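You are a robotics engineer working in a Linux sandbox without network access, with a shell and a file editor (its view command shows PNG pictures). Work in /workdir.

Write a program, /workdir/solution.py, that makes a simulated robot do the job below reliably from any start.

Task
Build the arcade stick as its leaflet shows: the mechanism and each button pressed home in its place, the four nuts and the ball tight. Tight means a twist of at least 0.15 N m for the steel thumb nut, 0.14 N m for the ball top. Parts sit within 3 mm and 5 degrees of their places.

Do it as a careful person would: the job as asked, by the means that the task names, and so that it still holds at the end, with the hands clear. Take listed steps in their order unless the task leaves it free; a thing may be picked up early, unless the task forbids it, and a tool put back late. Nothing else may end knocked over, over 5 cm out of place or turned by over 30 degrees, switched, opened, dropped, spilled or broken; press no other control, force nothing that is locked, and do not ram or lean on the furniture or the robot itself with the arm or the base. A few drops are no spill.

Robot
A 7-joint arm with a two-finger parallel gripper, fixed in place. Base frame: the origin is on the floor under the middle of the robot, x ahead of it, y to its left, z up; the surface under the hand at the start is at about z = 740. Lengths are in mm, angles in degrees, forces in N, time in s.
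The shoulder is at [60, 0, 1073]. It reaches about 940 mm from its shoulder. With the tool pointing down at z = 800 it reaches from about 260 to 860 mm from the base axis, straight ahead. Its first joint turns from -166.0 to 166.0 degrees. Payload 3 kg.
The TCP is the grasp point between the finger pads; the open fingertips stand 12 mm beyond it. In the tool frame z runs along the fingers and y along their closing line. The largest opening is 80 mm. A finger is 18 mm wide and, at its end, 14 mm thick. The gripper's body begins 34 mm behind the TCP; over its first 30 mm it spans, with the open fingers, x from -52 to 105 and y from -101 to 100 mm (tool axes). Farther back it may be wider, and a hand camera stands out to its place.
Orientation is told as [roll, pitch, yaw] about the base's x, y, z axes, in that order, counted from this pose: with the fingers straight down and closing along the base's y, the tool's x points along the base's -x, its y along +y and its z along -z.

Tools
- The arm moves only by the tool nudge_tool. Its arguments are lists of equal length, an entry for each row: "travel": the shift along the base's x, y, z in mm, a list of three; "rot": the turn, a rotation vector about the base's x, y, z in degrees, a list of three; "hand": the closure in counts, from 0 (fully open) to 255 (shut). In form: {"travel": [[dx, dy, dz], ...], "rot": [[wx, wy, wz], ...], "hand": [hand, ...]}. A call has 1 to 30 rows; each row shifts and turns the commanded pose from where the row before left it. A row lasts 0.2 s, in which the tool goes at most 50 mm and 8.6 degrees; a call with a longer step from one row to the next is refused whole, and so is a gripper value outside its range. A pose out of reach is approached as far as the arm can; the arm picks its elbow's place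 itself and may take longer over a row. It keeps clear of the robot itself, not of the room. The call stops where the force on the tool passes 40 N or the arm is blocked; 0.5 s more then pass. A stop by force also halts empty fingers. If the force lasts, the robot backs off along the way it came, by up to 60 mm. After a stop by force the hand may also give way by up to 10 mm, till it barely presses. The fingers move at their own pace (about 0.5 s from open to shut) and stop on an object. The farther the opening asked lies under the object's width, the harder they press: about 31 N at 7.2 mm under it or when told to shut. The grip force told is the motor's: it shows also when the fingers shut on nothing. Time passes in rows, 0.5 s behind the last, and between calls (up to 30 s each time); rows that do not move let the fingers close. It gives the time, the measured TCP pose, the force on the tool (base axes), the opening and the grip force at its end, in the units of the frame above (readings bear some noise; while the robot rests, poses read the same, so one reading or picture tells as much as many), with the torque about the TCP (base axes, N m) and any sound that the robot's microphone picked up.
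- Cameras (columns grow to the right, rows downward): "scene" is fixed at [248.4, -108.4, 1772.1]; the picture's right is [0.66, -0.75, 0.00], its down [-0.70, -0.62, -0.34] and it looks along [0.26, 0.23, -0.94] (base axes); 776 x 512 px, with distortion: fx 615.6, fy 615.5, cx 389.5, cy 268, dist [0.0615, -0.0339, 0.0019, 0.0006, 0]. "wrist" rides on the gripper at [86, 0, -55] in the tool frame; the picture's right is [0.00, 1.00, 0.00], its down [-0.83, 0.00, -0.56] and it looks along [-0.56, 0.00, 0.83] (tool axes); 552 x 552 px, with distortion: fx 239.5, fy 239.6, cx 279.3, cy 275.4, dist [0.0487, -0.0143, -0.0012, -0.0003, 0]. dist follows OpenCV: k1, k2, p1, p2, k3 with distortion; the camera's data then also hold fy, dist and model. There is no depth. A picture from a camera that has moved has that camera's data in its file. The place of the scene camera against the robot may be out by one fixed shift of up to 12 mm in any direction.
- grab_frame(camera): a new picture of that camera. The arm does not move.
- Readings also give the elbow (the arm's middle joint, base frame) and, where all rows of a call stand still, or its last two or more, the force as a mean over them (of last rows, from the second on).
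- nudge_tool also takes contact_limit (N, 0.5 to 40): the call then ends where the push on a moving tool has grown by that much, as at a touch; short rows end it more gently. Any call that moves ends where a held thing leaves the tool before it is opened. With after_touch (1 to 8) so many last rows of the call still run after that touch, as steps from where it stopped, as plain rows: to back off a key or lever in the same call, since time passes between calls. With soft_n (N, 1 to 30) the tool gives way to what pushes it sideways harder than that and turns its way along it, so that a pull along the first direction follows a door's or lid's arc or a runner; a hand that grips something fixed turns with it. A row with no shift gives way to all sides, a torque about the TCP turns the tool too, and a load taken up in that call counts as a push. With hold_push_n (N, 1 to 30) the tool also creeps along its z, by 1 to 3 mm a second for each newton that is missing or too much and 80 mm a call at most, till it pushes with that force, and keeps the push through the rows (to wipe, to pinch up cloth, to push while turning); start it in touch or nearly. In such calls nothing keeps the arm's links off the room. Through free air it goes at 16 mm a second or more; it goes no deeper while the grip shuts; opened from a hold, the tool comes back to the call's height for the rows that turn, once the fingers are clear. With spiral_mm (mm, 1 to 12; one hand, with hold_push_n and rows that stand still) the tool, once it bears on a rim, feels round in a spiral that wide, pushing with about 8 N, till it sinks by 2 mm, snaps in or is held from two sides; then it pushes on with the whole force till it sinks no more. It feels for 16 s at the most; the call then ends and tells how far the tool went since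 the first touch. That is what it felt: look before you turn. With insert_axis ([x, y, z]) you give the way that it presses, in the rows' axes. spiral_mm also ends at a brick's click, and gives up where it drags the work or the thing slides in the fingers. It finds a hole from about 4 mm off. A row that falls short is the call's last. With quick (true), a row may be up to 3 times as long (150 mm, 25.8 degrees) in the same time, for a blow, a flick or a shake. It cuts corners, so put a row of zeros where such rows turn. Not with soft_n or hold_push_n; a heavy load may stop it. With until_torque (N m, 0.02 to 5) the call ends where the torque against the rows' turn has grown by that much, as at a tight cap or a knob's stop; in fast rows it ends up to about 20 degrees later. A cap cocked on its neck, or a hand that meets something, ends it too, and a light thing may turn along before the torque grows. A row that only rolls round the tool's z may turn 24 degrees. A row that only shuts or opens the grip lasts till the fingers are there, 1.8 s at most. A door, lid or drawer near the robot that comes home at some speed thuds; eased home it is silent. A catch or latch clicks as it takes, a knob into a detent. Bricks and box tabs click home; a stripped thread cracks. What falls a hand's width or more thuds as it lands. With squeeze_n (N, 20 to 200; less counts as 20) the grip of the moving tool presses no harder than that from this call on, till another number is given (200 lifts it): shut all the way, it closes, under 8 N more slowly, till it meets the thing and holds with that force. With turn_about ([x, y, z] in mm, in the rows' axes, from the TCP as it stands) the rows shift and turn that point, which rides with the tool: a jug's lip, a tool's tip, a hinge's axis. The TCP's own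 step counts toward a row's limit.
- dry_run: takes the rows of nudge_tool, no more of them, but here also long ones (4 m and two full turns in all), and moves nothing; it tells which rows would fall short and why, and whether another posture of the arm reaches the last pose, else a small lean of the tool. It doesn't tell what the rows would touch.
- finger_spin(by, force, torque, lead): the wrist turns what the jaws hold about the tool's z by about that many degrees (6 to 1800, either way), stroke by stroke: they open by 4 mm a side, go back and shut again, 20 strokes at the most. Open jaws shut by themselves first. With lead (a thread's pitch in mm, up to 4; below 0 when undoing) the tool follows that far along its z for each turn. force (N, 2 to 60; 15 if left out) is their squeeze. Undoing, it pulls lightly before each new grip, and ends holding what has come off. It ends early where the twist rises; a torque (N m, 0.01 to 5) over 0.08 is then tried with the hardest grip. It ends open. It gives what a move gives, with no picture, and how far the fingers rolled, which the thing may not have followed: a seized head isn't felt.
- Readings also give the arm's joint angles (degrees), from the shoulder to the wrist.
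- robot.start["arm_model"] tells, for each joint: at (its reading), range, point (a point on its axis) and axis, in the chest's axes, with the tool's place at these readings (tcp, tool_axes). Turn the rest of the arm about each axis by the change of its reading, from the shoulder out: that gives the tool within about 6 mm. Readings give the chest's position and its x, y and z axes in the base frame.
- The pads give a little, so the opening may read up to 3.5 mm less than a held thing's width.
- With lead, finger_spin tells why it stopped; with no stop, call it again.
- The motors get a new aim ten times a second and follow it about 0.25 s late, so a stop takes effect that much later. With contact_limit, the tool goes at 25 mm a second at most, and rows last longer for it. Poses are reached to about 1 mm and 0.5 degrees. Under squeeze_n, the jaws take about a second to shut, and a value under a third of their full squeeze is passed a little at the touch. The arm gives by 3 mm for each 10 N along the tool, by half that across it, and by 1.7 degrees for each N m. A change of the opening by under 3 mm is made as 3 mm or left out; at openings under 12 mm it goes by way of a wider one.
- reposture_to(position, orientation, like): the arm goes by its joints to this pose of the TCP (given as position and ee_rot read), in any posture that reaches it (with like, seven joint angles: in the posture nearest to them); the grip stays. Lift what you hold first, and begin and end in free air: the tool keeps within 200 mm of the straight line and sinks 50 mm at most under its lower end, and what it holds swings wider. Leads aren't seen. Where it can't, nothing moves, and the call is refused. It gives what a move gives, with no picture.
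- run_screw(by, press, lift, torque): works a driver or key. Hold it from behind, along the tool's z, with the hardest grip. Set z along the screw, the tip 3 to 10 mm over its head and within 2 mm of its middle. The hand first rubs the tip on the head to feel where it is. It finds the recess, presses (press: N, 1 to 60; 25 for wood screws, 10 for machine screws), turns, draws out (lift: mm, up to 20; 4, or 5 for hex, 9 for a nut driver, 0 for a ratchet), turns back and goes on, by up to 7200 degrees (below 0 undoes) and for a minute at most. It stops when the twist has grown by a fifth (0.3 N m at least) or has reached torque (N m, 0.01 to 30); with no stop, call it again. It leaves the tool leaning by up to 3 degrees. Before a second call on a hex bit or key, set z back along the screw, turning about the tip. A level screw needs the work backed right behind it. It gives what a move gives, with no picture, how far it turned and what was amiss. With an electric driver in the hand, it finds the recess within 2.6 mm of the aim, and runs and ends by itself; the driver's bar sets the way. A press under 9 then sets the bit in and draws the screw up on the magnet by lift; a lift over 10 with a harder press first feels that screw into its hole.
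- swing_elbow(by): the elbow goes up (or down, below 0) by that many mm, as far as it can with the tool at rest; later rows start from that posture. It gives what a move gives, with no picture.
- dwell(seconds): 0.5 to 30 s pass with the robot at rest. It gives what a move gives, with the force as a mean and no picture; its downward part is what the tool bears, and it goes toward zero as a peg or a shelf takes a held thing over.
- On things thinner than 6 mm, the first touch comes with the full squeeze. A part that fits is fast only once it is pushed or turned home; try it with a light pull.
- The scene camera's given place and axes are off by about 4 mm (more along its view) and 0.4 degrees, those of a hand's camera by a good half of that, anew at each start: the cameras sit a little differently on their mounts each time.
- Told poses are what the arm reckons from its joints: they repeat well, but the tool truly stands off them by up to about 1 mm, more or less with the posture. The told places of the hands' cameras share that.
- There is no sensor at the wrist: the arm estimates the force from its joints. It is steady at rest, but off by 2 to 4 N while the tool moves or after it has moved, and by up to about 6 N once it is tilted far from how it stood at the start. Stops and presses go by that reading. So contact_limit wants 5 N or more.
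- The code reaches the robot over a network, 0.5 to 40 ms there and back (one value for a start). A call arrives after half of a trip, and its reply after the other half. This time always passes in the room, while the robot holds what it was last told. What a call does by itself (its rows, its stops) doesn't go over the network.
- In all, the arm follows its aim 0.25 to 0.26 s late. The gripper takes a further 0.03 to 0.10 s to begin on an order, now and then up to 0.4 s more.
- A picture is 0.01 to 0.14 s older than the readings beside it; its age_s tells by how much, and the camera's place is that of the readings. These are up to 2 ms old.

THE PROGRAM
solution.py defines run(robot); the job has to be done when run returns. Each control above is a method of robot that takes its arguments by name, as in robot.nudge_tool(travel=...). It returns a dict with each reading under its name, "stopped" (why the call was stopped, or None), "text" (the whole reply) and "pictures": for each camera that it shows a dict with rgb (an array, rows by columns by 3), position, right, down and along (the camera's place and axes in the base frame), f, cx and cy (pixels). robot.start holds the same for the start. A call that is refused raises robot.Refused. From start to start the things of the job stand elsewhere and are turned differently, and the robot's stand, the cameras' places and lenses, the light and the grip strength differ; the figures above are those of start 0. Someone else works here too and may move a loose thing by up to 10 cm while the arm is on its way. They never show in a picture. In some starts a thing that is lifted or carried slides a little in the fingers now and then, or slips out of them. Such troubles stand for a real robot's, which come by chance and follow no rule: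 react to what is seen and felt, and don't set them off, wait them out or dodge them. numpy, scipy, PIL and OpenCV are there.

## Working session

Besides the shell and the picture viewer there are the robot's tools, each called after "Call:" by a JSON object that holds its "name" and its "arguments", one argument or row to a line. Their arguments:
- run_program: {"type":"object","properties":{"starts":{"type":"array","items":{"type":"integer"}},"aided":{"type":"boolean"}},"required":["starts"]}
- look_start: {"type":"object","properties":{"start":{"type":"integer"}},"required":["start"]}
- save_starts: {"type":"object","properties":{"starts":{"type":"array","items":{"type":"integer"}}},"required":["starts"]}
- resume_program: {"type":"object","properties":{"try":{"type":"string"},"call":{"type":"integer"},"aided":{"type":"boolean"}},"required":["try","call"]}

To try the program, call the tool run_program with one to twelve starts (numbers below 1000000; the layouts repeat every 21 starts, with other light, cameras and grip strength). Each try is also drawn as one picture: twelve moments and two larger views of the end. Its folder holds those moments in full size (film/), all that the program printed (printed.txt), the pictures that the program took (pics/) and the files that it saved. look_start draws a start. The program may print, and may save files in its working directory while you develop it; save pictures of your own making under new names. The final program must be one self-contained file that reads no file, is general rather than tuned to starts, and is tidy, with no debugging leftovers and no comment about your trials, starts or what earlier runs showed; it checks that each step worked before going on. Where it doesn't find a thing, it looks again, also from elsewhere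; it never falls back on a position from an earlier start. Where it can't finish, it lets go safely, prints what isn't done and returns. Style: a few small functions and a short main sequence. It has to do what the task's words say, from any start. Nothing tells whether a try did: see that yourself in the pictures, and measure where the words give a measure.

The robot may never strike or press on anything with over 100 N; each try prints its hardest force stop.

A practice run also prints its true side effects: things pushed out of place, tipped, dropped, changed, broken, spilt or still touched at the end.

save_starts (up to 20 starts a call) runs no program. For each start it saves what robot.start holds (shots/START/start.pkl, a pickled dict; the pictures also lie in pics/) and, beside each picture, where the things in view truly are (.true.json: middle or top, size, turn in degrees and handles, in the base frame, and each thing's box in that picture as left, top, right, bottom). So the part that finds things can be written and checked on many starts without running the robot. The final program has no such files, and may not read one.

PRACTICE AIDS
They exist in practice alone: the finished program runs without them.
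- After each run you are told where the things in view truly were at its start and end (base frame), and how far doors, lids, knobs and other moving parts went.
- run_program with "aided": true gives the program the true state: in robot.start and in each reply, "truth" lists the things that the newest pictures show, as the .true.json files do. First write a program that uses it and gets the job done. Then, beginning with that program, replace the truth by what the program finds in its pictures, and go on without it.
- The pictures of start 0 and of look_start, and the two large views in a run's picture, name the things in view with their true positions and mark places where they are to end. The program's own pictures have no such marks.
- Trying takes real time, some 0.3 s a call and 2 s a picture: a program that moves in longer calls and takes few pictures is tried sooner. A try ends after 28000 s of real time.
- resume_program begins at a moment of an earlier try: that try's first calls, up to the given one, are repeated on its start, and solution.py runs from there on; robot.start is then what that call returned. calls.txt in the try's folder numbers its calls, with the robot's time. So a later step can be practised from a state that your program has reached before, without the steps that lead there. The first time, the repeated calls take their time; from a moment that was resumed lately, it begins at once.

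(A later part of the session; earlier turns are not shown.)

```bash
cd /workdir; cat dev/src/40_sight.py dev/src/50_bench.py
```

```text
class View:
    """A picture with its camera. The mount corrects the told place of the camera, in the camera's own axes."""

    def __init__(self, picture, frame, mount=np.zeros(6), hand=None):
        axes = Rotation.from_matrix(np.array([picture[key] for key in ("right", "down", "along")]).T).as_matrix()
        self.told = frame.inverse() @ Place(picture["position"], axes)
        self.set_mount(mount)
        self.focus, self.middle = np.array([picture["f"], picture["fy"]]), np.array([picture["cx"], picture["cy"]])
        self.distortion, self.size = picture["dist"], np.array(picture["rgb"].shape[1::-1])
        self.image = cv2.GaussianBlur(picture["rgb"].astype(np.float32), (0, 0), 0.6)
        self.free = np.pad(np.ones(self.size[::-1] - 8, np.uint8), 4)
        white = self.image[self.image.sum(2) >= np.median(self.image.sum(2))]
        if hand:
            white = self.cover(*hand)
        self.image *= 200 / np.median(white, axis=0)
        self.shades = self.classify()

    def set_mount(self, mount):
        self.camera = self.told @ Place(mount[:3], turn(mount[3:]))

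    def cover(self, tool, width):
        """Rules out what the gripper hides; gives the pixels of its white body."""
        body = self.project(tool.at([13, 0, -35]))[1].astype(int)
        self.free[body - 5:] = 0
        for side in (1, -1):
            for low, high in (((-10, -1, -9), (10, 16, 13)), ((-11, 6, -22), (11, 25, -6)), ((-11, 8, -35), (11, 33, -20))):
                corners = (box_points(low, high, 99) + [0, width / 2, 0]) * [1, side, 1]
                cv2.fillConvexPoly(self.free, cv2.convexHull(np.int32(self.project(tool.at(corners)))), 0)
        return self.image[body + 15:].reshape(-1, 3)

    def classify(self):
        hue, saturation, brightness = cv2.split(cv2.cvtColor(self.image / 200, cv2.COLOR_RGB2HSV))
        measures = ((hue + 60) % 360 - 60, 8.0), (saturation * np.minimum(1, brightness / 0.2), 0.14), (brightness, 0.14)
        return np.stack([np.prod([np.clip(np.minimum(value - low, high - value) / soft + 0.5, 0, 1)
                                  for (value, soft), low, high in zip(measures, limits[::2], limits[1::2])], axis=0)
                         for limits in COLOURS.values()], axis=-1)

    def project(self, points, mount=None):
        camera = self.camera if mount is None else self.camera @ Place(mount[:3], turn(mount[3:]))
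        local = (points - camera.point) @ camera.axes
        x, y = np.moveaxis(local[..., :2] / np.maximum(local[..., 2:], 1e-3), -1, 0)
        k1, k2, p1, p2, k3 = self.distortion
        square = np.minimum(x * x + y * y, 3)
        gain = 1 + square * (k1 + square * (k2 + square * k3)) + 2 * (p1 * y + p2 * x)
        return np.clip(np.stack([x * gain + p2 * square, y * gain + p1 * square], -1) * self.focus + self.middle, -9e3, 9e3)

    def cells(self, pixels):
        return tuple(np.moveaxis(np.clip(pixels + 0.5, 0, self.size - 1).astype(int)[..., ::-1], -1, 0))

    def eye(self, place):
        return place.inverse().at(self.camera.point)

    def across(self, points, directions):
        """Pixels of edge points, the edges' normals in the picture, and pixels per millimetre there."""
        pixels = self.project(points)
        normals = unit(self.project(points + 0.1 * directions) - pixels)[..., ::-1] * [1, -1]
        return pixels, normals, self.focus[0] / np.abs((points - self.camera.point) @ self.camera.axes[:, 2]).clip(20)

    def find_edges(self, points, directions, reach):
        """The edges next to those expected: their pixels, normals and clearness; NaN where none can be seen."""
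        pixels, normals, scale = self.across(points, directions)
        reach = max(2.0, reach * np.median(scale))
        offsets = np.arange(-reach - 1.5, reach + 1.6, 0.25)
        probes = np.float32(pixels[:, None] + offsets[:, None] * normals[:, None])
        profile = cv2.remap(self.image, probes, None, cv2.INTER_LINEAR)
        slope, offsets = np.linalg.norm(profile[:, 4:] - profile[:, :-4], axis=-1), offsets[4:-4]
        left, here, right = slope[:, :-4], slope[:, 2:-2], slope[:, 4:]
        peaks = here * ((here >= slope[:, 1:-3]) & (here >= slope[:, 3:-1]))
        best = np.arange(len(points)), np.argmax(peaks * np.exp(-0.5 * (offsets / reach) ** 2), 1)
        offset = offsets[best[1]] + np.clip((left - right) / (4 * (left + right - 2 * here) - 1e-6), -0.5, 0.5)[best]
        clearness = np.where(self.free[self.cells(pixels)], np.clip((peaks[best] - 3) / 14, 0, 1), np.nan)
        return pixels + offset[:, None] * normals, normals, clearness


def colour_match(shape, view, place, shifts, count=90):
    """For each shift of the place: the summed match of the faces' colours, and the number of them in view."""
    faces = shape.faces_from(view.eye(place), count)
    cells = view.cells(view.project(place.at(faces[:, :3]) + shifts[:, None]))
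    return np.array([(view.shades[(*cells, faces[:, 7].astype(int))] * view.free[cells]).sum(1), view.free[cells].sum(1)])


def edge_match(shape, view, place, shifts, slack, count=90):
    edges = shape.edges_from(view.eye(place), count)
    points = place.at(edges[:, :3])
    _, normals, scale = view.across(points, edges[:, 3:6] @ place.axes.T)
    pixels, aside = view.project(points + shifts[:, None]), normals * np.maximum(1.2, slack * scale)[:, None]
    step = view.image[view.cells(pixels + aside)] - view.image[view.cells(pixels - aside)]
    contrast, free = np.abs(step).sum(-1), view.free[view.cells(pixels)]
    return np.array([(free * contrast / (contrast + 45)).sum(1), free.sum(1)])


def stands_out(shape, views, place):
    """How far the shape's outline parts it from what lies around it, from 0 to 1."""
    total = sum(edge_match(Shape([], [shape.edges * np.r_[np.ones(12), 0]], shape.solids), view, place, np.zeros((1, 3)), 2.5)
                for view in views)[:, 0]
    return 1.3 * total[0] / (total[1] + 5)


def rough_match(shape, views, place, shifts, slack):
    colours = sum(colour_match(shape, view, place, shifts) for view in views)
    edges = sum(edge_match(shape, view, place, shifts, slack) for view in views)
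    return (colours[0] / (colours[1] + 15) + edges[0] / (edges[1] + 15)) / 2


def search(shape, views, places, span, step, keep=1, along=(0, 1)):
    """Slides each of the places over a grid along these axes; gives those that match best, each at its best spot."""
    grid = np.array(list(product(np.arange(-span, span + 0.1, step), repeat=len(along))))
    shifts = grid[np.linalg.norm(grid, axis=1) <= 1.1 * span] @ np.eye(3)[list(along)]
    matches = np.array([rough_match(shape, views, place, shifts, 0.6 * step) for place in places])
    return [Place(places[i].point + shifts[matches[i].argmax()], places[i].axes) for i in np.argsort(-matches.max(1))[:keep]]


def fit(shape, views, place, slack, reaches=(3.0, 2.0, 1.2, 1.0), count=260):
    """Moves a place till the shape's edges lie on those in the pictures. The slack tells how far it is likely to be
    out: shifts, turns, and six more numbers to correct the mount too. Gives place, match (0 to 1) and mount."""
    slack, change = np.r_[slack, np.zeros(12 - len(slack))], np.zeros(12)
    pivot, basis = place.at(shape.edges[:, :3].mean(0)), np.diag(slack)[slack > 0]
    for reach in reaches:
        now, seen = place.moved(change, pivot), []
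        for view in views:
            edges = shape.edges_from(view.eye(now), count)
            if len(edges):
                seen.append((view, edges[:, :3], *view.find_edges(now.at(edges[:, :3]), edges[:, 3:6] @ now.axes.T, reach)))
        clearness = np.concatenate([row[4] for row in seen] + [[]])
        if np.isfinite(clearness).sum() < 12:
            return place, 0.0, change[6:]

        def misfit(trial):
            return np.concatenate([((view.project(place.moved(trial, pivot).at(points), trial[6:]) - found) * normals).sum(1)
                                   for view, points, found, normals, _ in seen])

        start = error = misfit(change)
        slopes = np.array([(misfit(change + 1e-3 * row) - start) * 1e3 for row in basis]).T
        for softness in np.array([2.0, 1.0, 0.6, 0.5, 0.5]) * max(reach, 1.0):
            weights = np.nan_to_num(clearness) / (1 + (error / softness) ** 2) * 100 / np.isfinite(clearness).sum()
            step = -np.linalg.solve(slopes.T * weights @ slopes + np.eye(len(basis)),
                                    slopes.T @ (weights * start) + change[slack > 0] / slack[slack > 0])
            error = start + slopes @ step
        change = change + step @ basis
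    place = place.moved(change, pivot)
    colours = sum(colour_match(shape, view, place, np.zeros((1, 3)), 300) for view in views)[:, 0]
    return place, (colours[0] / (colours[1] + 8) + np.nanmean(clearness / (1 + (error / 1.2) ** 4))) / 2, change[6:]


Thing = namedtuple("Thing", "part place")


class Bench:
    """The arm at the kit, with what it knows of the parts: loose, in the hand, built in, and still wanted."""

    def __init__(self, robot):
        self.robot, self.arm, self.mount = robot, Arm(robot), np.zeros(6)
        self.loose, self.held, self.built, self.wanted = [], None, [], [step.part for step in STEPS]
        self.leaflet = block(-20, 254, 280, 100, 310, lean=0.45)     # all the room it may take, till it is measured
        self.taken_at = None    # the pose at which the held part was gripped
        self.placed = []        # the part that was let go at its seat, till it is known to be home
        self.shunned = []       # the poses at which something went wrong

    def look(self, frame=Place([0, 0, 0])):
        picture, tool = self.robot.grab_frame(camera="wrist")["pictures"]["wrist"], tool_place(self.arm.pose)
        return View(picture, self.arm.table @ frame, self.mount, (frame.inverse() @ tool, self.arm.width))

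    def structure(self):
        return FIXTURES + [self.leaflet] + [b for thing in self.built + self.placed for b in thing.part.blocks(thing.place)]

    def floors(self):
        return GROUND + [thing.part.blocks(thing.place)[0] for thing in self.built if thing.part is PANEL]

    def ground(self, points, margin=0.0):
        floors = np.array(self.floors())
        return np.where(beside(np.atleast_2d(points), floors) < margin, floors[:, 4:5], 0).max(0)

    def obstacles(self, without=None):
        return self.structure() + [b for thing in self.loose if thing is not without for b in thing.part.blocks(thing.place)]

    def clearance(self, pose, width, blocks, load=None):
        """The room that the hand, its fingers and its load have at this pose, even if the load swings down."""
        tool = tool_place(pose)
        places = [tool @ load.place, (tool @ load.place).tilted_to(0, tool.point)] if load else []
        return gaps(np.vstack([tool.at(HAND), tool.at(finger_points(width)), *[p.at(load.part.body) for p in places]]), blocks).min()

    def mishaps_near(self, pose):
        return sum(np.linalg.norm((pose - other)[:2]) < 25 and np.abs(wrap(pose - other)[3:]).max() < 20 for other in self.shunned)

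    def reaches(self, pose):
        room, wrist = self.arm.reach(self.arm.unwound(pose))
        return room > 3 and gaps(wrist[None], GROUND + self.obstacles())[0] > 75

    def free_above(self, pose, room):
        """The lowest pose over this one that leaves the hand and its load so much room."""
        blocks = GROUND + self.obstacles()
        poses = (raised(pose, rise) for rise in range(0, 300, 5))
        return next((p for p in poses if self.clearance(p, self.arm.width, blocks, self.held) > room), raised(pose, 300))

    def crossing(self, *poses):
        """The poses, raised to the least height at which the hand gets along them."""
        blocks = GROUND + self.obstacles() + [STRAYS] * int(np.linalg.norm((poses[-1] - poses[0])[:2]) > 40)
        way = np.vstack([np.linspace(a, b, int(max(np.linalg.norm((b - a)[:2]) / 15, np.abs(b - a)[3:].max() / 8)) + 2)
                         for a, b in zip(poses, poses[1:])])
        height = way[:, 2].max()
        for pose in way:
            while self.clearance(raised(pose, height - pose[2]), self.arm.width, blocks, self.held) < 10 and height < 500:
                height += 8
        return [raised(pose, height - pose[2]) for pose in poses]

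    def turn_towards(self, goal):
        """Takes the hand, upright, over the goal if it reaches there; swivels it to the goal's yaw and the usual posture."""
        arm, start = self.arm, self.arm.pose
        spot = next((pose[:3] for pose in (goal, start) if np.abs(pose[3:5]).max() < 5
                     or self.reaches(pose_at(pose[:3] + 60 * UP, arm.easy_yaw(pose)))), None)
        if spot is None:
            return
        before, after = (pose_at(spot, arm.easy_yaw(spot) + np.clip(pose[5] - arm.easy_yaw(pose), -158, 158))
                         for pose in (start, goal))
        swivel = abs(after[5] - before[5]) > 50
        above_start, before, after = self.crossing(start, before if swivel else after, after)
        self.go(above_start, before)
        angle, stray = arm.drift(after)
        if angle > 12:
            log('   stray', round(stray)) if stray > 10 else None
            if stray > 3:
                self.go(self.free_above(arm.pose, 10 + 1.5 * stray))
            arm.swivel(raised(after, arm.pose[2] - after[2]))

    def travel(self, goal):
        """Up, across and down to the goal, no higher than the things in the way demand."""
        arm, goal = self.arm, self.arm.unwound(goal)
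        if np.linalg.norm((goal - arm.pose)[:2]) > 40 or np.abs(goal - arm.pose)[3:].max() > 20:
            self.turn_towards(goal)
        self.go(*self.crossing(arm.pose, goal), goal)
        if not arm.is_at(goal):
            arm.settle(goal)
        if not arm.is_at(goal):
            self.shunned.append(goal)
            raise OutOfReach("a pose was out of reach")

    def go(self, *poses):
        if np.abs(np.array(poses) - self.arm.pose).max() > 1 and not self.arm.move(*poses):
            raise Failed(f"a move was stopped: {self.arm.reply['stopped']}")

    def viewpoint(self, point, yaw, height):
        """A free pose above the point, drawn towards the robot where the arm is too short; None if there is none."""
        blocks, inward = GROUND + self.obstacles(), unit((self.arm.table.inverse().point - point) * [1, 1, 0])
        for pull in (0, 25, 50, 75, 100, 130):
            for rise in (0, 15, 30, 45, 60, 80):
                pose = pose_at(point + pull * inward + (height + rise) * UP, yaw)
                if self.clearance(pose, 80, blocks) > 12:
                    break
            if self.reaches(pose) and self.clearance(pose, 80, blocks) > 12:
                return pose
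        return None

    def look_from(self, poses):
        views = []
        for pose in poses:
            if pose is not None:
                with suppress(OutOfReach):
                    self.travel(pose)
                views.append(self.look())
        return views

    def look_round(self, point, height, without=None, turns=(0, 180), skew=0.0, back=0.0):
        """Pictures of a point from several sides, with as little as possible in the way. The hand may stand back."""
        blocks, options = self.obstacles(without), []
        middle = self.arm.easy_yaw(point) - 45 + skew
        for offset in (-90, -60, -120, -30, -150, 0):
            poses = [self.viewpoint(point - back * heading(yaw), yaw, height) for yaw in np.add(turns, middle + offset)]
            lines = [stations(point, tool_place(pose).at([86, 0, -55]), 8.0) for pose in poses if pose is not None]
            options.append((sum(100 + min(12, gaps(line[2:], blocks).min()) for line in lines), poses))
            if options[-1][0] >= 112 * len(turns):
                break
        poses = [self.arm.unwound(pose) for pose in max(options, key=lambda option: option[0])[1] if pose is not None]
        poses.sort(key=lambda pose: pose[5] * np.sign(middle - self.arm.pose[5] + 1e-6))
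        if not poses:
            raise OutOfReach("there is no place from which to look")
        return self.look_from(poses)

    def lay_frame(self, place):
        self.arm.origin, self.arm.angle = self.arm.table.at(place.point * [1, 1, 0]), self.arm.angle + place.yaw


def glimpse_kit(bench):
    """Lays the frame roughly on the kit, as the scene camera shows it; moves the arm aside if that fails."""
    arm = bench.arm
    for swing in (0, -40, 80, -120):
        pose = arm.pose
        arm.move(*[np.r_[turn(angle * UP) @ pose[:3], pose[3:] + [0, 0, angle]] for angle in np.linspace(0, swing, 4)[1:]])
        views = [View(bench.robot.grab_frame(camera="scene")["pictures"]["scene"], arm.table), bench.look()]
        place, = search(KIT, views[:1], [Place([250, 0, 0], axes) for axes in attitudes(0, 8)], 800, 32)
        place, = search(KIT, views, [Place(place.point, turn((place.yaw + a) * UP)) for a in range(-8, 9)], 48, 6)
        if rough_match(KIT, views, place, np.zeros((1, 3)), 1)[0] > 0.25:
            return bench.lay_frame(place)
    raise Failed("the kit is not to be seen")


def fit_mount(views, height):
    """The case's place, its match, and the camera's mount; starts from a guess of how high the case seems to stand."""
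    for view in views:
        view.set_mount(np.zeros(6))
    seen = np.array([search(CASE, [view], [Place(height * UP)], 18, 1.5)[0].point for view in views])
    place = Place(seen.mean(0) * [1, 1, 0])
    mount = np.r_[np.mean([(place.point - point) @ view.camera.axes for point, view in zip(seen, views)], axis=0), 0, 0, 0]
    for reach in (3.0, 2.0, 1.2, 1.0, 1.0):
        for view in views:
            view.set_mount(mount)
        place, match, change = fit(CASE, views, place, (5, 5, 0, 0, 0, 2, 3, 3, 3, 0.5, 0.5, 0.5), (reach,))
        mount = mount + change
    return place, match, mount


def measure_leaflet(bench, views, case):
    """Notes where the leaflet stands, which leans back behind the case."""
    place, = search(LEAFLET, views, [case @ Place([-20, 170, 0], turn([64, 0, 0]))], 90, 4)
    place, match, _ = fit(LEAFLET, views, place, (4, 4, 0, 0, 0, 1.5), (5.0, 3.0, 2.0, 1.2))
    place = case.inverse() @ place
    log('leaflet', round(match, 2), place.point, round(place.yaw, 1))
    if match > 0.55:
        bench.leaflet = block(*(place.point + 96 * heading(place.yaw + 90))[:2], 213, 100, 310, place.yaw, lean=0.45)


def measure_kit(bench):
    """Lays the frame exactly on the case, and learns from the case's rim how the hand's camera sits."""
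    for yaw in (90, 30, 150):
        views = bench.look_from([bench.viewpoint(np.zeros(3), yaw, 250)])
        place, = search(CASE, views, [Place([0, 0, 0], turn(angle * UP)) for angle in range(-8, 9)], 72, 4)
        place, match, _ = fit(CASE, views, place, (9, 9, 0, 0, 0, 3))
        if match > 0.5:
            bench.lay_frame(place)
            break
    else:
        raise Failed("the case is not to be seen")
    yaws = bench.arm.easy_yaw(np.zeros(3)) // 90 * 90 + np.array([-90, 0, 90, 180])
    views = bench.look_from([bench.viewpoint(np.zeros(3), yaw, 125 if yaw % 180 else 195) for yaw in yaws])
    place, match, mount = max((fit_mount(views, height) for height in range(-9, 10, 3)), key=lambda result: result[1])
    log('mount match', round(match, 2))
    if match < 0.6:
        raise Failed("the case could not be measured")
    bench.mount = mount
    measure_leaflet(bench, views, place)
    bench.lay_frame(place)


def follow_case(bench, shape, place):
    """Shifts the frame after the case, which creeps as it is worked on, by a look at something fixed to it."""
    radius = np.hypot(*shape.edges[:, :2].T).max()
    views = bench.look_round(place.at(UP * shape.edges[:, 2].mean()), 45 + 0.6 * radius)
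    seen, = search(shape, views, [Place(rise * UP) @ place for rise in (-1, 0, 1)], 8, 0.8)
    seen, match, _ = fit(shape, views, seen, (1.5, 1.5, 1, 0, 0, 0.7 * (radius > 50)))
    log('  follow', round(match, 2), seen.point - place.point, round(wrap(seen.yaw - place.yaw), 2))
    if match > 0.68:
        bench.lay_frame(seen @ place.inverse())
```

```bash
cd /workdir; cat dev/src/60_finding.py dev/src/70_handling.py
```

```text
def showing(bench, views, point, count=3):
    """The nearest of the views that show the point."""
    blocks = bench.structure()
    views = [view for view in views if view.free[view.cells(view.project(point))]
             and gaps(stations(point, view.camera.point, 6.0)[2:], blocks).min() > 0]
    return sorted(views, key=lambda view: np.linalg.norm(view.camera.point - point))[:count]


def colour_map(bench, views, part, covers):
    """The table from above, at the part's height: its points, how far they show the part's colour, and which of
    them are seen at all. The covers, and what they hide, are left out."""
    x, y = np.meshgrid(np.arange(-540, 640, 3.0), np.arange(FRONT, 330, 3.0))
    points = np.c_[x.ravel(), y.ravel(), x.ravel()]
    points[:, 2] = np.maximum(bench.ground(points), part.perch or 0) + min(0.55 * part.height, 30)
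    total, weights = 0.0, 1e-12
    for view in views:
        cells, rays = view.cells(view.project(points)), view.camera.point - points
        weight = view.free[cells] / np.square(rays).sum(1) ** 1.5
        weight *= points[:, 1] - rays[:, 1] * points[:, 2] / rays[:, 2] > FRONT
        for cover in covers:
            for height in (MAT, cover[4]):
                weight *= beside(points + rays * (height - points[:, 2:]) / rays[:, 2:], [cover])[0] > 2
        total, weights = total + weight * view.shades[(*cells, SHADES.index(part.colour))], weights + weight
    known = (weights > 1e-9) & ((np.abs(points[:, 0]) > 250) | (points[:, 1] < 180))
    return points.reshape(*x.shape, 3), np.float32(known * total / weights).reshape(x.shape), np.float32(known).reshape(x.shape)


def blobs(bench, views, part, covers):
    """The points at which there is a patch of the part's colour and size, the clearest first."""
    points, shade, known = colour_map(bench, views, part, covers)
    size = np.clip(0.5 * part.radius, 6, 60 if part is PANEL else 14) / 3
    inner, outer = (cv2.GaussianBlur(shade, (0, 0), blur) / (cv2.GaussianBlur(known, (0, 0), blur) + 0.2)
                    for blur in (size, 2.2 * size))
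    response = inner - outer
    peaks = (response == cv2.dilate(response, np.ones((9, 9)))) & (response > 0.03)
    return (point for point in points[peaks][np.argsort(-response[peaks])] if showing(bench, views, point))


def flat_votes(view, centre, ways):
    """For each way that the ball's flat may face: how far the dents in the ball's outline speak for it."""
    towards, near = unit(view.camera.point - centre), 17.5 / np.linalg.norm(view.camera.point - centre)
    outward = turn(np.arange(0, 360, 5)[:, None] * towards) @ unit(np.cross(towards, [1, 0, 0]))
    tangents, outward = np.cross(towards, outward), np.sqrt(1 - near ** 2) * outward + near * towards
    found, normals, clearness = view.find_edges(centre + 17.5 * outward, tangents, 2.5)
    whole, inside = view.project(centre + 17.5 * outward), view.project(centre + 16.5 * outward)
    dent = np.nan_to_num(clearness) * ((found - whole) * normals).sum(1) / ((inside - whole) * normals).sum(1)
    closeness = np.maximum(ways @ outward.T, 0.1)
    nearest = closeness.max(1, keepdims=True)
    cut = np.maximum(0, 17.5 - 17.5 * np.cos(np.maximum(0, 0.483 - np.arccos(nearest))) * nearest / closeness)
    return (cut * (2 * np.clip(dent - np.median(dent), -0.3, 2.5) - cut)).sum(1)


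def hole_votes(view, centre, ways):
    """For each way that the ball's flat may face: how far a dark hole in a red rim speaks for it."""
    aside = unit(np.cross(ways, [0.6, 0.8, 0]))
    rim = np.array([x * aside + y * np.cross(ways, aside) for x, y, _ in map(heading, range(0, 360, 45))])
    hole, around = (view.cells(view.project(centre + 15.5 * ways + offset)) for offset in (0, 6 * rim))
    shade = view.image[hole][:, 0] / (np.median(view.image[around][..., 0], axis=0) + 1)
    facing = ways @ unit(view.camera.point - centre) > 0.35
    return facing * view.free[around].min(0) * 15 * np.clip(4 - 5.5 * shade, -0.5, 1.5)


def turned_ball(views, place, lift):
    """The ball's place, turned by its hole or its flat. It stands 2 mm lower on the flat than in any other way,
    so the less lift it shows, the more it takes to believe that it is not upright."""
    ways = np.array([turn(137.508 * k * UP) @ [np.sqrt(1 - z * z), 0, z] for k, z in enumerate(np.linspace(-0.84, 1, 1850))])
    centres = [fit(BALL.shape, [view], place, (2, 2, 2), (2.0, 1.0))[0].at([0, 0, 15.5]) for view in views]
    votes = sum(flat_votes(view, centre, ways) + hole_votes(view, centre, ways) for view, centre in zip(views, centres))
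    best = votes.max()
    log('   ball votes', round(best, 1), round(lift, 1))
    axis = -unit(ways[votes >= best - 0.1 * abs(best)].mean(0)) if best > 24 - 14 * lift else UP
    return Place(place.at([0, 0, 15.5]) - 15.5 * axis, Rotation.align_vectors(axis, UP)[0].as_matrix())


def supports(bench, part, point):
    """The heights on which a part may rest there."""
    return {bench.ground(point, margin)[0] for margin in (-8, 8)} | ({part.perch} - {None})


def judged(part, views, place, slack):
    """The part fitted to the pictures from a rough place, and how well it then matches them."""
    place, match, _ = fit(part.shape, views, place, slack)
    return Thing(part, place), (2 * match + stands_out(part.shape, views, place)) / 3


def locate(bench, part, views, point, span, guesses=()):
    """The likeliest ways in which a part rests with its middle near the point, with their matches; the best first."""
    places = [part.resting(axes, point, height) for axes in part.rests for height in supports(bench, part, point)]
    step, fits = max(2.0, span / 7), []
    places = search(part.shape, views, [*places, *guesses], span, step, None)
    best_by_tilt = {round(place.tilt / 20): place for place in places[::-1]}
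    for place in dict.fromkeys([*places[:3], *best_by_tilt.values()]):
        if step > 3:
            turned = [place.moved(np.r_[0, 0, 0, 0, 0, angle], place.at(part.middle)) for angle in (-6, -3, 0, 3, 6)]
            place, = search(part.shape, views, turned, 1.5 * step, step / 4)
        fits.append(judged(part, views, place, (4, 4, 1.5, 2, 2, 4)))
    return sorted(fits, key=lambda result: -result[1])


def propped(thing, views):
    """The thing at any height and tilt near its own, as where it has fallen on something, and its match."""
    part, place = thing
    for step in (12, 12, 6, 3):
        turned = [place.moved(np.r_[0, 0, 0, turns], place.at(part.middle)) for turns in product((-step, 0, step), repeat=3)]
        place, = search(part.shape, views, turned, step, step / 4, along=(0, 1, 2))
    return judged(part, views, place, (3, 3, 3, 4, 4, 4))


def overlap(one, other):
    """Whether two things would take up the same room."""
    return any(beside(a.place.at([a.part.middle]), b.part.blocks(b.place)).min() < 3 for a, b in ((one, other), (other, one)))


def sort_out(bench, views, parts, covers, leads):
    """Finds the parts in the views, following up so many false leads; where several would fit in one place, the best match has it."""
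    missing, found = Counter(parts), []
    for part in missing:
        alike = sum(number for other, number in missing.items() if other.colour == part.colour)
        alike += sum(thing.part.colour == part.colour for thing in bench.built)
        for point in islice(blobs(bench, views, part, covers), alike + leads):
            found.append(locate(bench, part, showing(bench, views, point), point, 8 + 0.45 * part.radius)[0])
    things, taken = [], [thing for thing in bench.built if not thing.part.yaws]
    for thing, match in sorted(found, key=lambda result: -result[1]):
        FOUND.append((thing, match))
        if match > 0.64 and missing[thing.part] and not any(overlap(thing, other) for other in things + taken):
            missing[thing.part] -= 1
            things.append(thing)
    return things


def stock_in(bench, views, closely):
    """The wanted parts in the views. Unless it is looking closely, it passes over the open case and the loose panel."""
    panels = sort_out(bench, views, [part for part in bench.wanted if part is PANEL], [block(0, 0, 130, 85, RIM)], 3)
    covers = [block(0, 0, 130, 85, RIM), *[PANEL.blocks(thing.place)[0] for thing in panels]] if PANEL in bench.wanted else []
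    others = [part for part in bench.wanted if part is not PANEL]
    return panels + sort_out(bench, views, others, [] if closely else covers, 12 if closely else 3)


def take_stock(bench, closely=False):
    """Looks the table over for all parts that are still wanted; from more sides, and closer, if some don't show."""
    views = [view for x, y in ((-290, -50), (0, -30), (330, 0)) for view in bench.look_round(np.array([x, y, 80.0]), 150)]
    bench.loose = stock_in(bench, views, False)
    log('stock', len(bench.loose), 'missing', [p.name for p in Counter(bench.wanted) - Counter(t.part for t in bench.loose)])
    if closely or len(bench.loose) < len(bench.wanted):
        for x, y in ((430, -110), (400, 110), (140, 70), (-140, 70), (-380, 80), (-380, -130), (-120, -130), (150, -130)):
            with suppress(OutOfReach):
                views += bench.look_round(np.array([x, y, 50.0]), 130, skew=40)
        bench.loose = stock_in(bench, views, True)
        log('stock2', len(bench.loose), 'missing', [p.name for p in Counter(bench.wanted) - Counter(t.part for t in bench.loose)])


def rested(bench, thing, views):
    """The thing at the tilt and height at which it must be if it lies freely, where it shows about those."""
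    part, place = thing
    tilt = min({Place([0, 0, 0], axes).tilt for axes in part.rests}, key=lambda rest: abs(rest - place.tilt))
    if part is BALL:
        centre = place.at([0, 0, 15.5])
        place = turned_ball(views, place, min((centre[2] - 15.5 - h for h in supports(bench, part, centre)), key=abs))
    elif abs(tilt - place.tilt) < (2 if part.yaws else 6):
        place = fit(part.shape, views, place.tilted_to(tilt, place.at(part.middle)), (2, 2, 2, 0, 0, 3), (1.2, 1.0))[0]
    gap = min((place.at(part.body)[:, 2].min() - h for h in supports(bench, part, place.at(part.middle))), key=abs)
    if abs(gap) < 2.5:
        place = Place(-gap * UP) @ place
    if part.reversible and place.tilt > 120:
        place = place @ Place(part.height * UP, turn([180, 0, 0]))
    return Thing(part, place)


def examine(bench, thing, doubt):
    """The loose thing as it shows from close by, or None. With more doubt, it is seen from other sides."""
    part, point = thing.part, thing.place.at(thing.part.middle)
    if part is BALL:
        bench.arm.open(60)
        views = bench.look_round(point, 35, thing, (0, 90, 180, 270), skew=15 * doubt, back=44)
    else:
        views = bench.look_round(point, 58 + 0.55 * part.radius, thing, skew=15 * doubt)
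    fits = locate(bench, part, views, point, 12, [thing.place])
    seen, match = fits[0]
    if match < part.sure + 0.1:
        askew = [propped(other, views) for other, _ in fits[:3]]
        seen, match = max([(seen, match), *[(other, value - 0.04) for other, value in askew]], key=lambda result: result[1])
    log('  examine', part.name, round(fits[0][1], 2), round(match, 2), len(views), show(seen.place), seen.place.at(part.middle) - point)
    if match < part.sure - 0.04 * min(doubt, 3):
        return None
    seen = rested(bench, seen, views)
    bench.loose = [seen if other is thing else other for other in bench.loose]
    return seen


# square: the fingers close squarely on the part, and roll it by the skew as they do; straight: it can go to its seat so.
Grip = namedtuple("Grip", "pose opening square straight skew cost", defaults=[False, False, 0.0, 0.0])
LEANS = (0, 12, -12, 24, -24, 36, -32)


def grip_point(thing):
    return thing.place.at(thing.part.grip if thing.place.tilt < 25 else [0, 0, thing.part.waist or 0])


def square_grips(thing, spare):
    part, place = thing
    axis, upright = place.axes[:, 2], place.tilt < 25
    pitches = (0,) if part.waist is None else LEANS if upright else range(-32, 61, 4)
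    if 25 <= place.tilt <= 155:
        turns, yaws = [roll * axis for roll in (0, -8, 8, -16, 16)], bearing(axis) + np.array([0, 180])
    else:
        turns = [np.degrees(np.cross(UP, axis)) * np.sign(axis[2])]
        yaws = place.yaw + np.array(part.yaws) if part.yaws else range(0, 360, 15)
    for vector, yaw, pitch in product(turns, yaws, pitches):
        pose = tool_pose(Place(grip_point(thing), turn(vector)) @ tool_place(pose_at([0, 0, 0], yaw, pitch)))
        for skew in (0, pose[3]) if place.tilt > 4 and len(turns) == 1 else (0,):
            yield Grip(pose - [0, 0, 0, skew, 0, 0], part.width + spare, True, upright and not pitch, skew, 0.2 * abs(skew))


def rough_grips(thing):
    """Grips from any side and off the middle, good enough to move a part out into the open."""
    part, place = thing
    crown = np.r_[place.at(part.middle)[:2], place.at(part.body)[:, 2].max() - 7]
    points = [grip_point(thing), place.at([0, 0, 18]) + 10 * UP if part is MECHANISM else crown] * bool(part.waist)
    for point, yaw, pitch, (aside, roll) in product(points, range(0, 360, 15), LEANS, ((0, 0), (6, 0), (-6, 0), (0, 12), (0, -12))):
        tool = tool_place(pose_at(point, yaw, pitch, roll)) @ Place([aside, 0, 0])
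        x, y, _ = (tool.inverse() @ place).at(part.body).T
        low, high = np.percentile(y[np.abs(x) < 12], [0, 100])
        if high - low < 62:
            yield Grip(tool_pose(tool @ Place([0, (low + high) / 2, 0])), high - low + 7, cost=abs(aside + roll))


def with_room(bench, thing, grips):
    """Those of the grips that leave the fingers and the hand room, each raised clear of the ground."""
    part, others = thing.part, bench.obstacles(thing)
    blocks, top = bench.floors() + others + part.blocks(thing.place), thing.place.at(part.body)[:, 2].max()
    for grip in grips:
        fingers = tool_place(grip.pose).at(np.vstack([finger_points(grip.opening), finger_points(min(grip.opening, part.width))]))
        rise = max(0.0, (bench.ground(fingers, 2.5) - fingers[:, 2]).max() + min(2.0, part.height - 2))
        pose = raised(grip.pose, rise)
        if rise < 10.5 and pose[2] < top + 10.5:
            room = min(gaps(fingers + rise * UP, others).min(), gaps(tool_place(pose).at(HAND), blocks).min() - 2.5)
            if room > 1.5:
                yield grip._replace(pose=pose, cost=grip.cost + 0.5 * rise - 0.5 * min(room, 12))


def landings(held):
    """The ways to set the held part down on level ground at the origin: cost, the part's tilt, the tool's pose.
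    Upright is best; an upturned part gets there by way of its side."""
    part, place = held
    lean = np.degrees(np.arctan2(-place.axes[0, 2], -place.axes[2, 2]))
    options, fingers = [], finger_points(part.width + 8)
    if abs(place.axes[1, 2]) > 0.15 or part.waist is None:
        return []
    for tilt, cost in ((0, 0), (part.lying, 60), (part.lying + 12, 70), (part.lying + 24, 80), (180, 130)):
        for pitch in {wrap(tilt - lean), wrap(-tilt - lean)}:
            tool = tool_place(pose_at([0, 0, 0], 0, pitch))
            if part.yaws and 0 < tilt < 180:
                axes = (tool @ place).axes
                tool = Place([0, 0, 0], turn(((bearing(axes[2]) + 45) % 90 - 45) * axes[:, 2])) @ tool
            height = -(tool @ place).at(part.body)[:, 2].min()
            hand = min(tool.at(fingers)[:, 2].min() - 1, tool.at(HAND)[:, 2].min() - 5) + height
            if -45 < pitch < 88 and hand > -12:
                options.append((cost + 5 * max(0, -hand) - 0.3 * min(hand, 10), tilt,
                                raised(tool_pose(tool), height + max(0, -hand))))
    return sorted(options, key=lambda option: option[0])


def choose_grip(bench, thing):
    """The best grip on the thing, or None. Where it is tight, the fingers open less, or take it anyhow."""
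    options, best = [], None
    for tier, grips in enumerate((square_grips(thing, thing.part.spare), square_grips(thing, 6), rough_grips(thing))):
        for grip in with_room(bench, thing, grips):
            held = Thing(thing.part, tool_place(grip.pose).inverse() @ thing.place)
            cost = -100 if grip.straight else min([option[0] for option in landings(held)], default=150)
            cost += np.abs([*grip.pose[3:5], wrap(grip.pose[5] - bench.arm.easy_yaw(grip.pose))]) @ [0.3, 0.03, 0.01]
            options.append(grip._replace(cost=grip.cost + cost + 20 * tier + 35 * bench.mishaps_near(grip.pose)))
        best = next((grip for grip in sorted(options, key=lambda grip: grip.cost)
                     if bench.reaches(grip.pose) and bench.reaches(raised(grip.pose, 70))), None)
        if best and not bench.mishaps_near(best.pose):
            break
    return best


def next_thing(bench, part):
    """The loose part of this kind that is easiest to take; if none can be taken, a part that is in its way."""
    def distance(thing, point):
        return np.linalg.norm(grip_point(thing) - point)

    things = [thing for thing in bench.loose if thing.part is part]
    costs = [grip.cost + 0.01 * distance(thing, bench.arm.pose[:3]) if (grip := choose_grip(bench, thing)) else np.inf
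             for thing in things]
    if min(costs) == np.inf:
        pairs = [(distance(other, grip_point(thing)), other) for thing in things for other in bench.loose
                 if other.part.waist and other is not thing]
        for gap, other in sorted(pairs, key=lambda pair: pair[0]):
            if gap < 110 and choose_grip(bench, other):
                return other
    return things[np.argmin(costs)]


def poise(bench, pose, opening):
    """Opens the fingers and brings them over the pose."""
    bench.arm.open(opening, squeeze_n=200)
    above = bench.free_above(pose, 10)
    bench.travel(above)
    bench.arm.settle(bench.arm.unwound(above), 0.6)


def close_in(bench, pose):
    """Lowers the open fingers round a part."""
    arm = bench.arm
    pose = np.r_[pose[:5], arm.pose[5] + wrap(pose[5] - arm.pose[5])]
    if arm.move(pose, step=3.5, contact_limit=8):
        arm.settle(pose)
    if not arm.is_at(pose):
        bench.shunned.append(pose)
        raise Failed("the fingers did not get round the part")


def take(bench, thing, grip):
    """Grips the thing, if it is still there, and lifts it a little."""
    arm, part = bench.arm, thing.part
    poise(bench, grip.pose, grip.opening)
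    views = showing(bench, [bench.look()], thing.place.at(part.middle) - 0.25 * part.height * UP)
    match = fit(part.shape, views, thing.place, (2, 2, 0, 0, 0, 2))[1]
    log('   poised', round(match, 2), len(views))
    if views and match < 0.3:
        bench.shunned.append(grip.pose)
        raise Failed(f"the {part.name} is no longer there")
    close_in(bench, grip.pose)
    to_tool, width = tool_place(arm.pose + [0, 0, 0, grip.skew, 0, 0]).inverse(), arm.shut(part.squeeze)
    if not (-5 < width - part.width < 2 if grip.square else width > 0.45 * part.width):
        bench.shunned.append(grip.pose)
        raise Failed(f"the fingers missed the {part.name}")
    bench.held = Thing(part, Place([0, -to_tool.at(grip_point(thing))[1] * grip.square, 0]) @ to_tool @ thing.place)
    bench.loose, bench.taken_at = [other for other in bench.loose if other is not thing], arm.pose
    if not arm.shift(16 * UP, step=4.0, contact_limit=15):
        bench.shunned.append(grip.pose)
        bench.loose.append(release(bench) if still_held(bench) else thing)
        raise Failed(f"the {part.name} did not come up")


def still_held(bench):
    arm, held = bench.arm, bench.held
    return held is not None and arm.width > 0.45 * held.part.width and "left the tool" not in (arm.reply["stopped"] or "")


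def check_held(bench):
    if not still_held(bench):
        raise Failed(f"the {bench.held.part.name} has slipped out")


def has_slid(bench):
    """Looks whether the part has slid or swung in the fingers, and notes where it sits now if so."""
    check_held(bench)
    (part, place), views = bench.held, [bench.look(tool_place(bench.arm.pose))]
    unmoved = fit(part.shape, views, place, (0.5, 0.3, 0.5, 0.3, 1, 1), (1.2, 1.0))[1]
    swing = 120 if part is MECHANISM else 18
    swung = [Place([0, 0, 0], turn([0, angle, 0])) @ place for angle in range(-swing, swing + 1, 6)]
    fits = [fit(part.shape, views, guess, (1.5, 0.5, 1.5, 1, 3, 2), (2.0, 1.2, 1.0))
            for guess in [place, *search(part.shape, views, swung, 12, 1.5, 3, along=(0, 2))]]
    fits = [(seen, match, np.linalg.norm(seen.at(part.body) - place.at(part.body), axis=1).mean()) for seen, match, _ in fits]
    seen, match, way = max(fits, key=lambda result: result[1] - 0.008 * min(result[2], 12))
    slid = way > 2.5 and match > max(unmoved + 0.15, part.sure)
    note_held(bench, f'held {unmoved:.2f} {"SLID" * int(slid)}', match, place, seen)
    if slid:
        bench.held = Thing(part, seen)
    return slid


def pose_for(held, seat, near):
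    """The tool's pose, next to the one given, that has the held part at the seat."""
    if not held.part.yaws:
        axes = tool_axes(near) @ held.place.axes
        seat = Place(seat.point, Rotation.align_vectors(seat.axes[:, 2], axes[:, 2])[0].as_matrix() @ axes)
    pose = tool_pose(seat @ held.place.inverse())
    return np.r_[pose[:5], near[5] + wrap(pose[5] - near[5])]


def lower(bench, pose, beyond, touch=6):
    """Goes down till the load touches, but no farther than so much beyond the pose; gives the height over the pose."""
    arm = bench.arm
    arm.shift((pose[2] - beyond - arm.pose[2]) * UP, step=1.5, contact_limit=touch)
    check_held(bench)
    return arm.pose[2] - pose[2]


def release(bench):
    """Opens the fingers and lifts them clear; gives the thing as it was left."""
    arm, (part, place) = bench.arm, bench.held
    thing, bench.held = Thing(part, tool_place(arm.pose) @ place), None
    arm.open(arm.width + 10, squeeze_n=200)
    arm.shift((thing.place.at(part.body)[:, 2].max() + 22 - arm.pose[2]) * UP, step=6.0)
    return thing


def next_grip(part, place):
    """The grip for which a part that is set down must leave room."""
    if 25 <= place.tilt <= 155:
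        return pose_at(place.at([0, 0, part.waist]), bearing(place.axes[:, 2]) + 180, -24)
    return pose_at(place.at(part.grip if place.tilt < 25 else [0, 0, part.waist]), place.yaw if part.yaws else 90)


def free_spot(bench, landing):
    """The landing pose, shifted and turned to where the mat has room for the held part."""
    part, blocks = bench.held.part, bench.obstacles()
    spots = np.array([(x, y, MAT) for x in range(-380, 400, 20) for y in range(-170, -110, 10)], float)
    spare = np.minimum(beside(spots, blocks).min(0) - part.radius, -beside(spots, GROUND[1:2])[0] - 0.6 * part.radius + 12)
    cost = 0.02 * np.linalg.norm(spots - bench.arm.pose[:3], axis=1) - np.minimum(spare, 35)
    for spot in spots[np.argsort(cost)][np.sort(cost) < 0][:60]:
        options = []
        for yaw in range(0, 360, 15):
            pose = landing + [*spot, 0, 0, yaw]
            pose[:2] += spot[:2] - (tool_place(pose) @ bench.held.place).at(part.middle)[:2]
            poses = [pose, next_grip(part, tool_place(pose) @ bench.held.place)]
            room = min(bench.clearance(p, part.width + part.spare, blocks, load) for p, load in zip(poses, (bench.held, None)))
            if room > 10 and not bench.mishaps_near(pose) and all(bench.reaches(p) for p in (*poses, raised(pose, 80))):
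                options.append((min(room, 25) + min(bench.arm.reach(bench.arm.unwound(pose))[0], 25), pose))
        if options:
            return max(options, key=lambda option: option[0])[1]
    return None


def resting_pose(bench):
    """The pose that has the held part on the mat, as nearly upright as the grip allows; else, back where it lay."""
    part, place = bench.held
    as_it_lay = bench.taken_at * [0, 0, 0, 1, 1, 0]
    as_it_lay[2] = -(tool_place(as_it_lay) @ place).at(part.body)[:, 2].min()
    for landing in [option[2] for option in landings(bench.held)] + [as_it_lay] * bool(part.waist):
        pose = free_spot(bench, landing)
        if pose is not None:
            return pose
    return bench.taken_at


def set_down(bench):
    arm = bench.arm
    for _ in range(3):
        pose = resting_pose(bench)
        log('   set down', round((tool_place(pose) @ bench.held.place).tilt), pose)
        bench.travel(bench.free_above(pose, 15))
        if not has_slid(bench):
            break
    pose = np.r_[arm.pose[:2], pose[2], arm.pose[3:]]
    height = lower(bench, pose, min(15, bench.clearance(pose, arm.width, bench.floors()) - 1))
    log('   touch', round(height, 1))
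    if height > 12:
        bench.shunned.append(pose)
        raise Failed("something lies where the part was to be set down")
    bench.loose.append(release(bench))


def find(bench, part):
    """The next thing to take on the way to having this part, measured from close by."""
    for doubt in range(4):
        if any(thing.part is part for thing in bench.loose):
            thing = examine(bench, next_thing(bench, part), doubt)
            if thing:
                return thing
        if doubt < 3:
            take_stock(bench, closely=doubt > 0)
    raise Failed(f"no {part.name} was found")


def fetch(bench, part):
    """Ends with the part in the hand, upright and taken straight from above."""
    for _ in range(8):
        thing = find(bench, part)
        grip = choose_grip(bench, thing)
        log('  take', thing.part.name, show(thing.place), grip and (grip.pose, round(grip.opening), round(grip.cost)))
        if grip:
            take(bench, thing, grip)
            if grip.straight and thing.part is part:
                return
            set_down(bench)
        elif next_thing(bench, part) is thing:
            break
    raise Failed(f"there is no way to take the {part.name} upright")
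```

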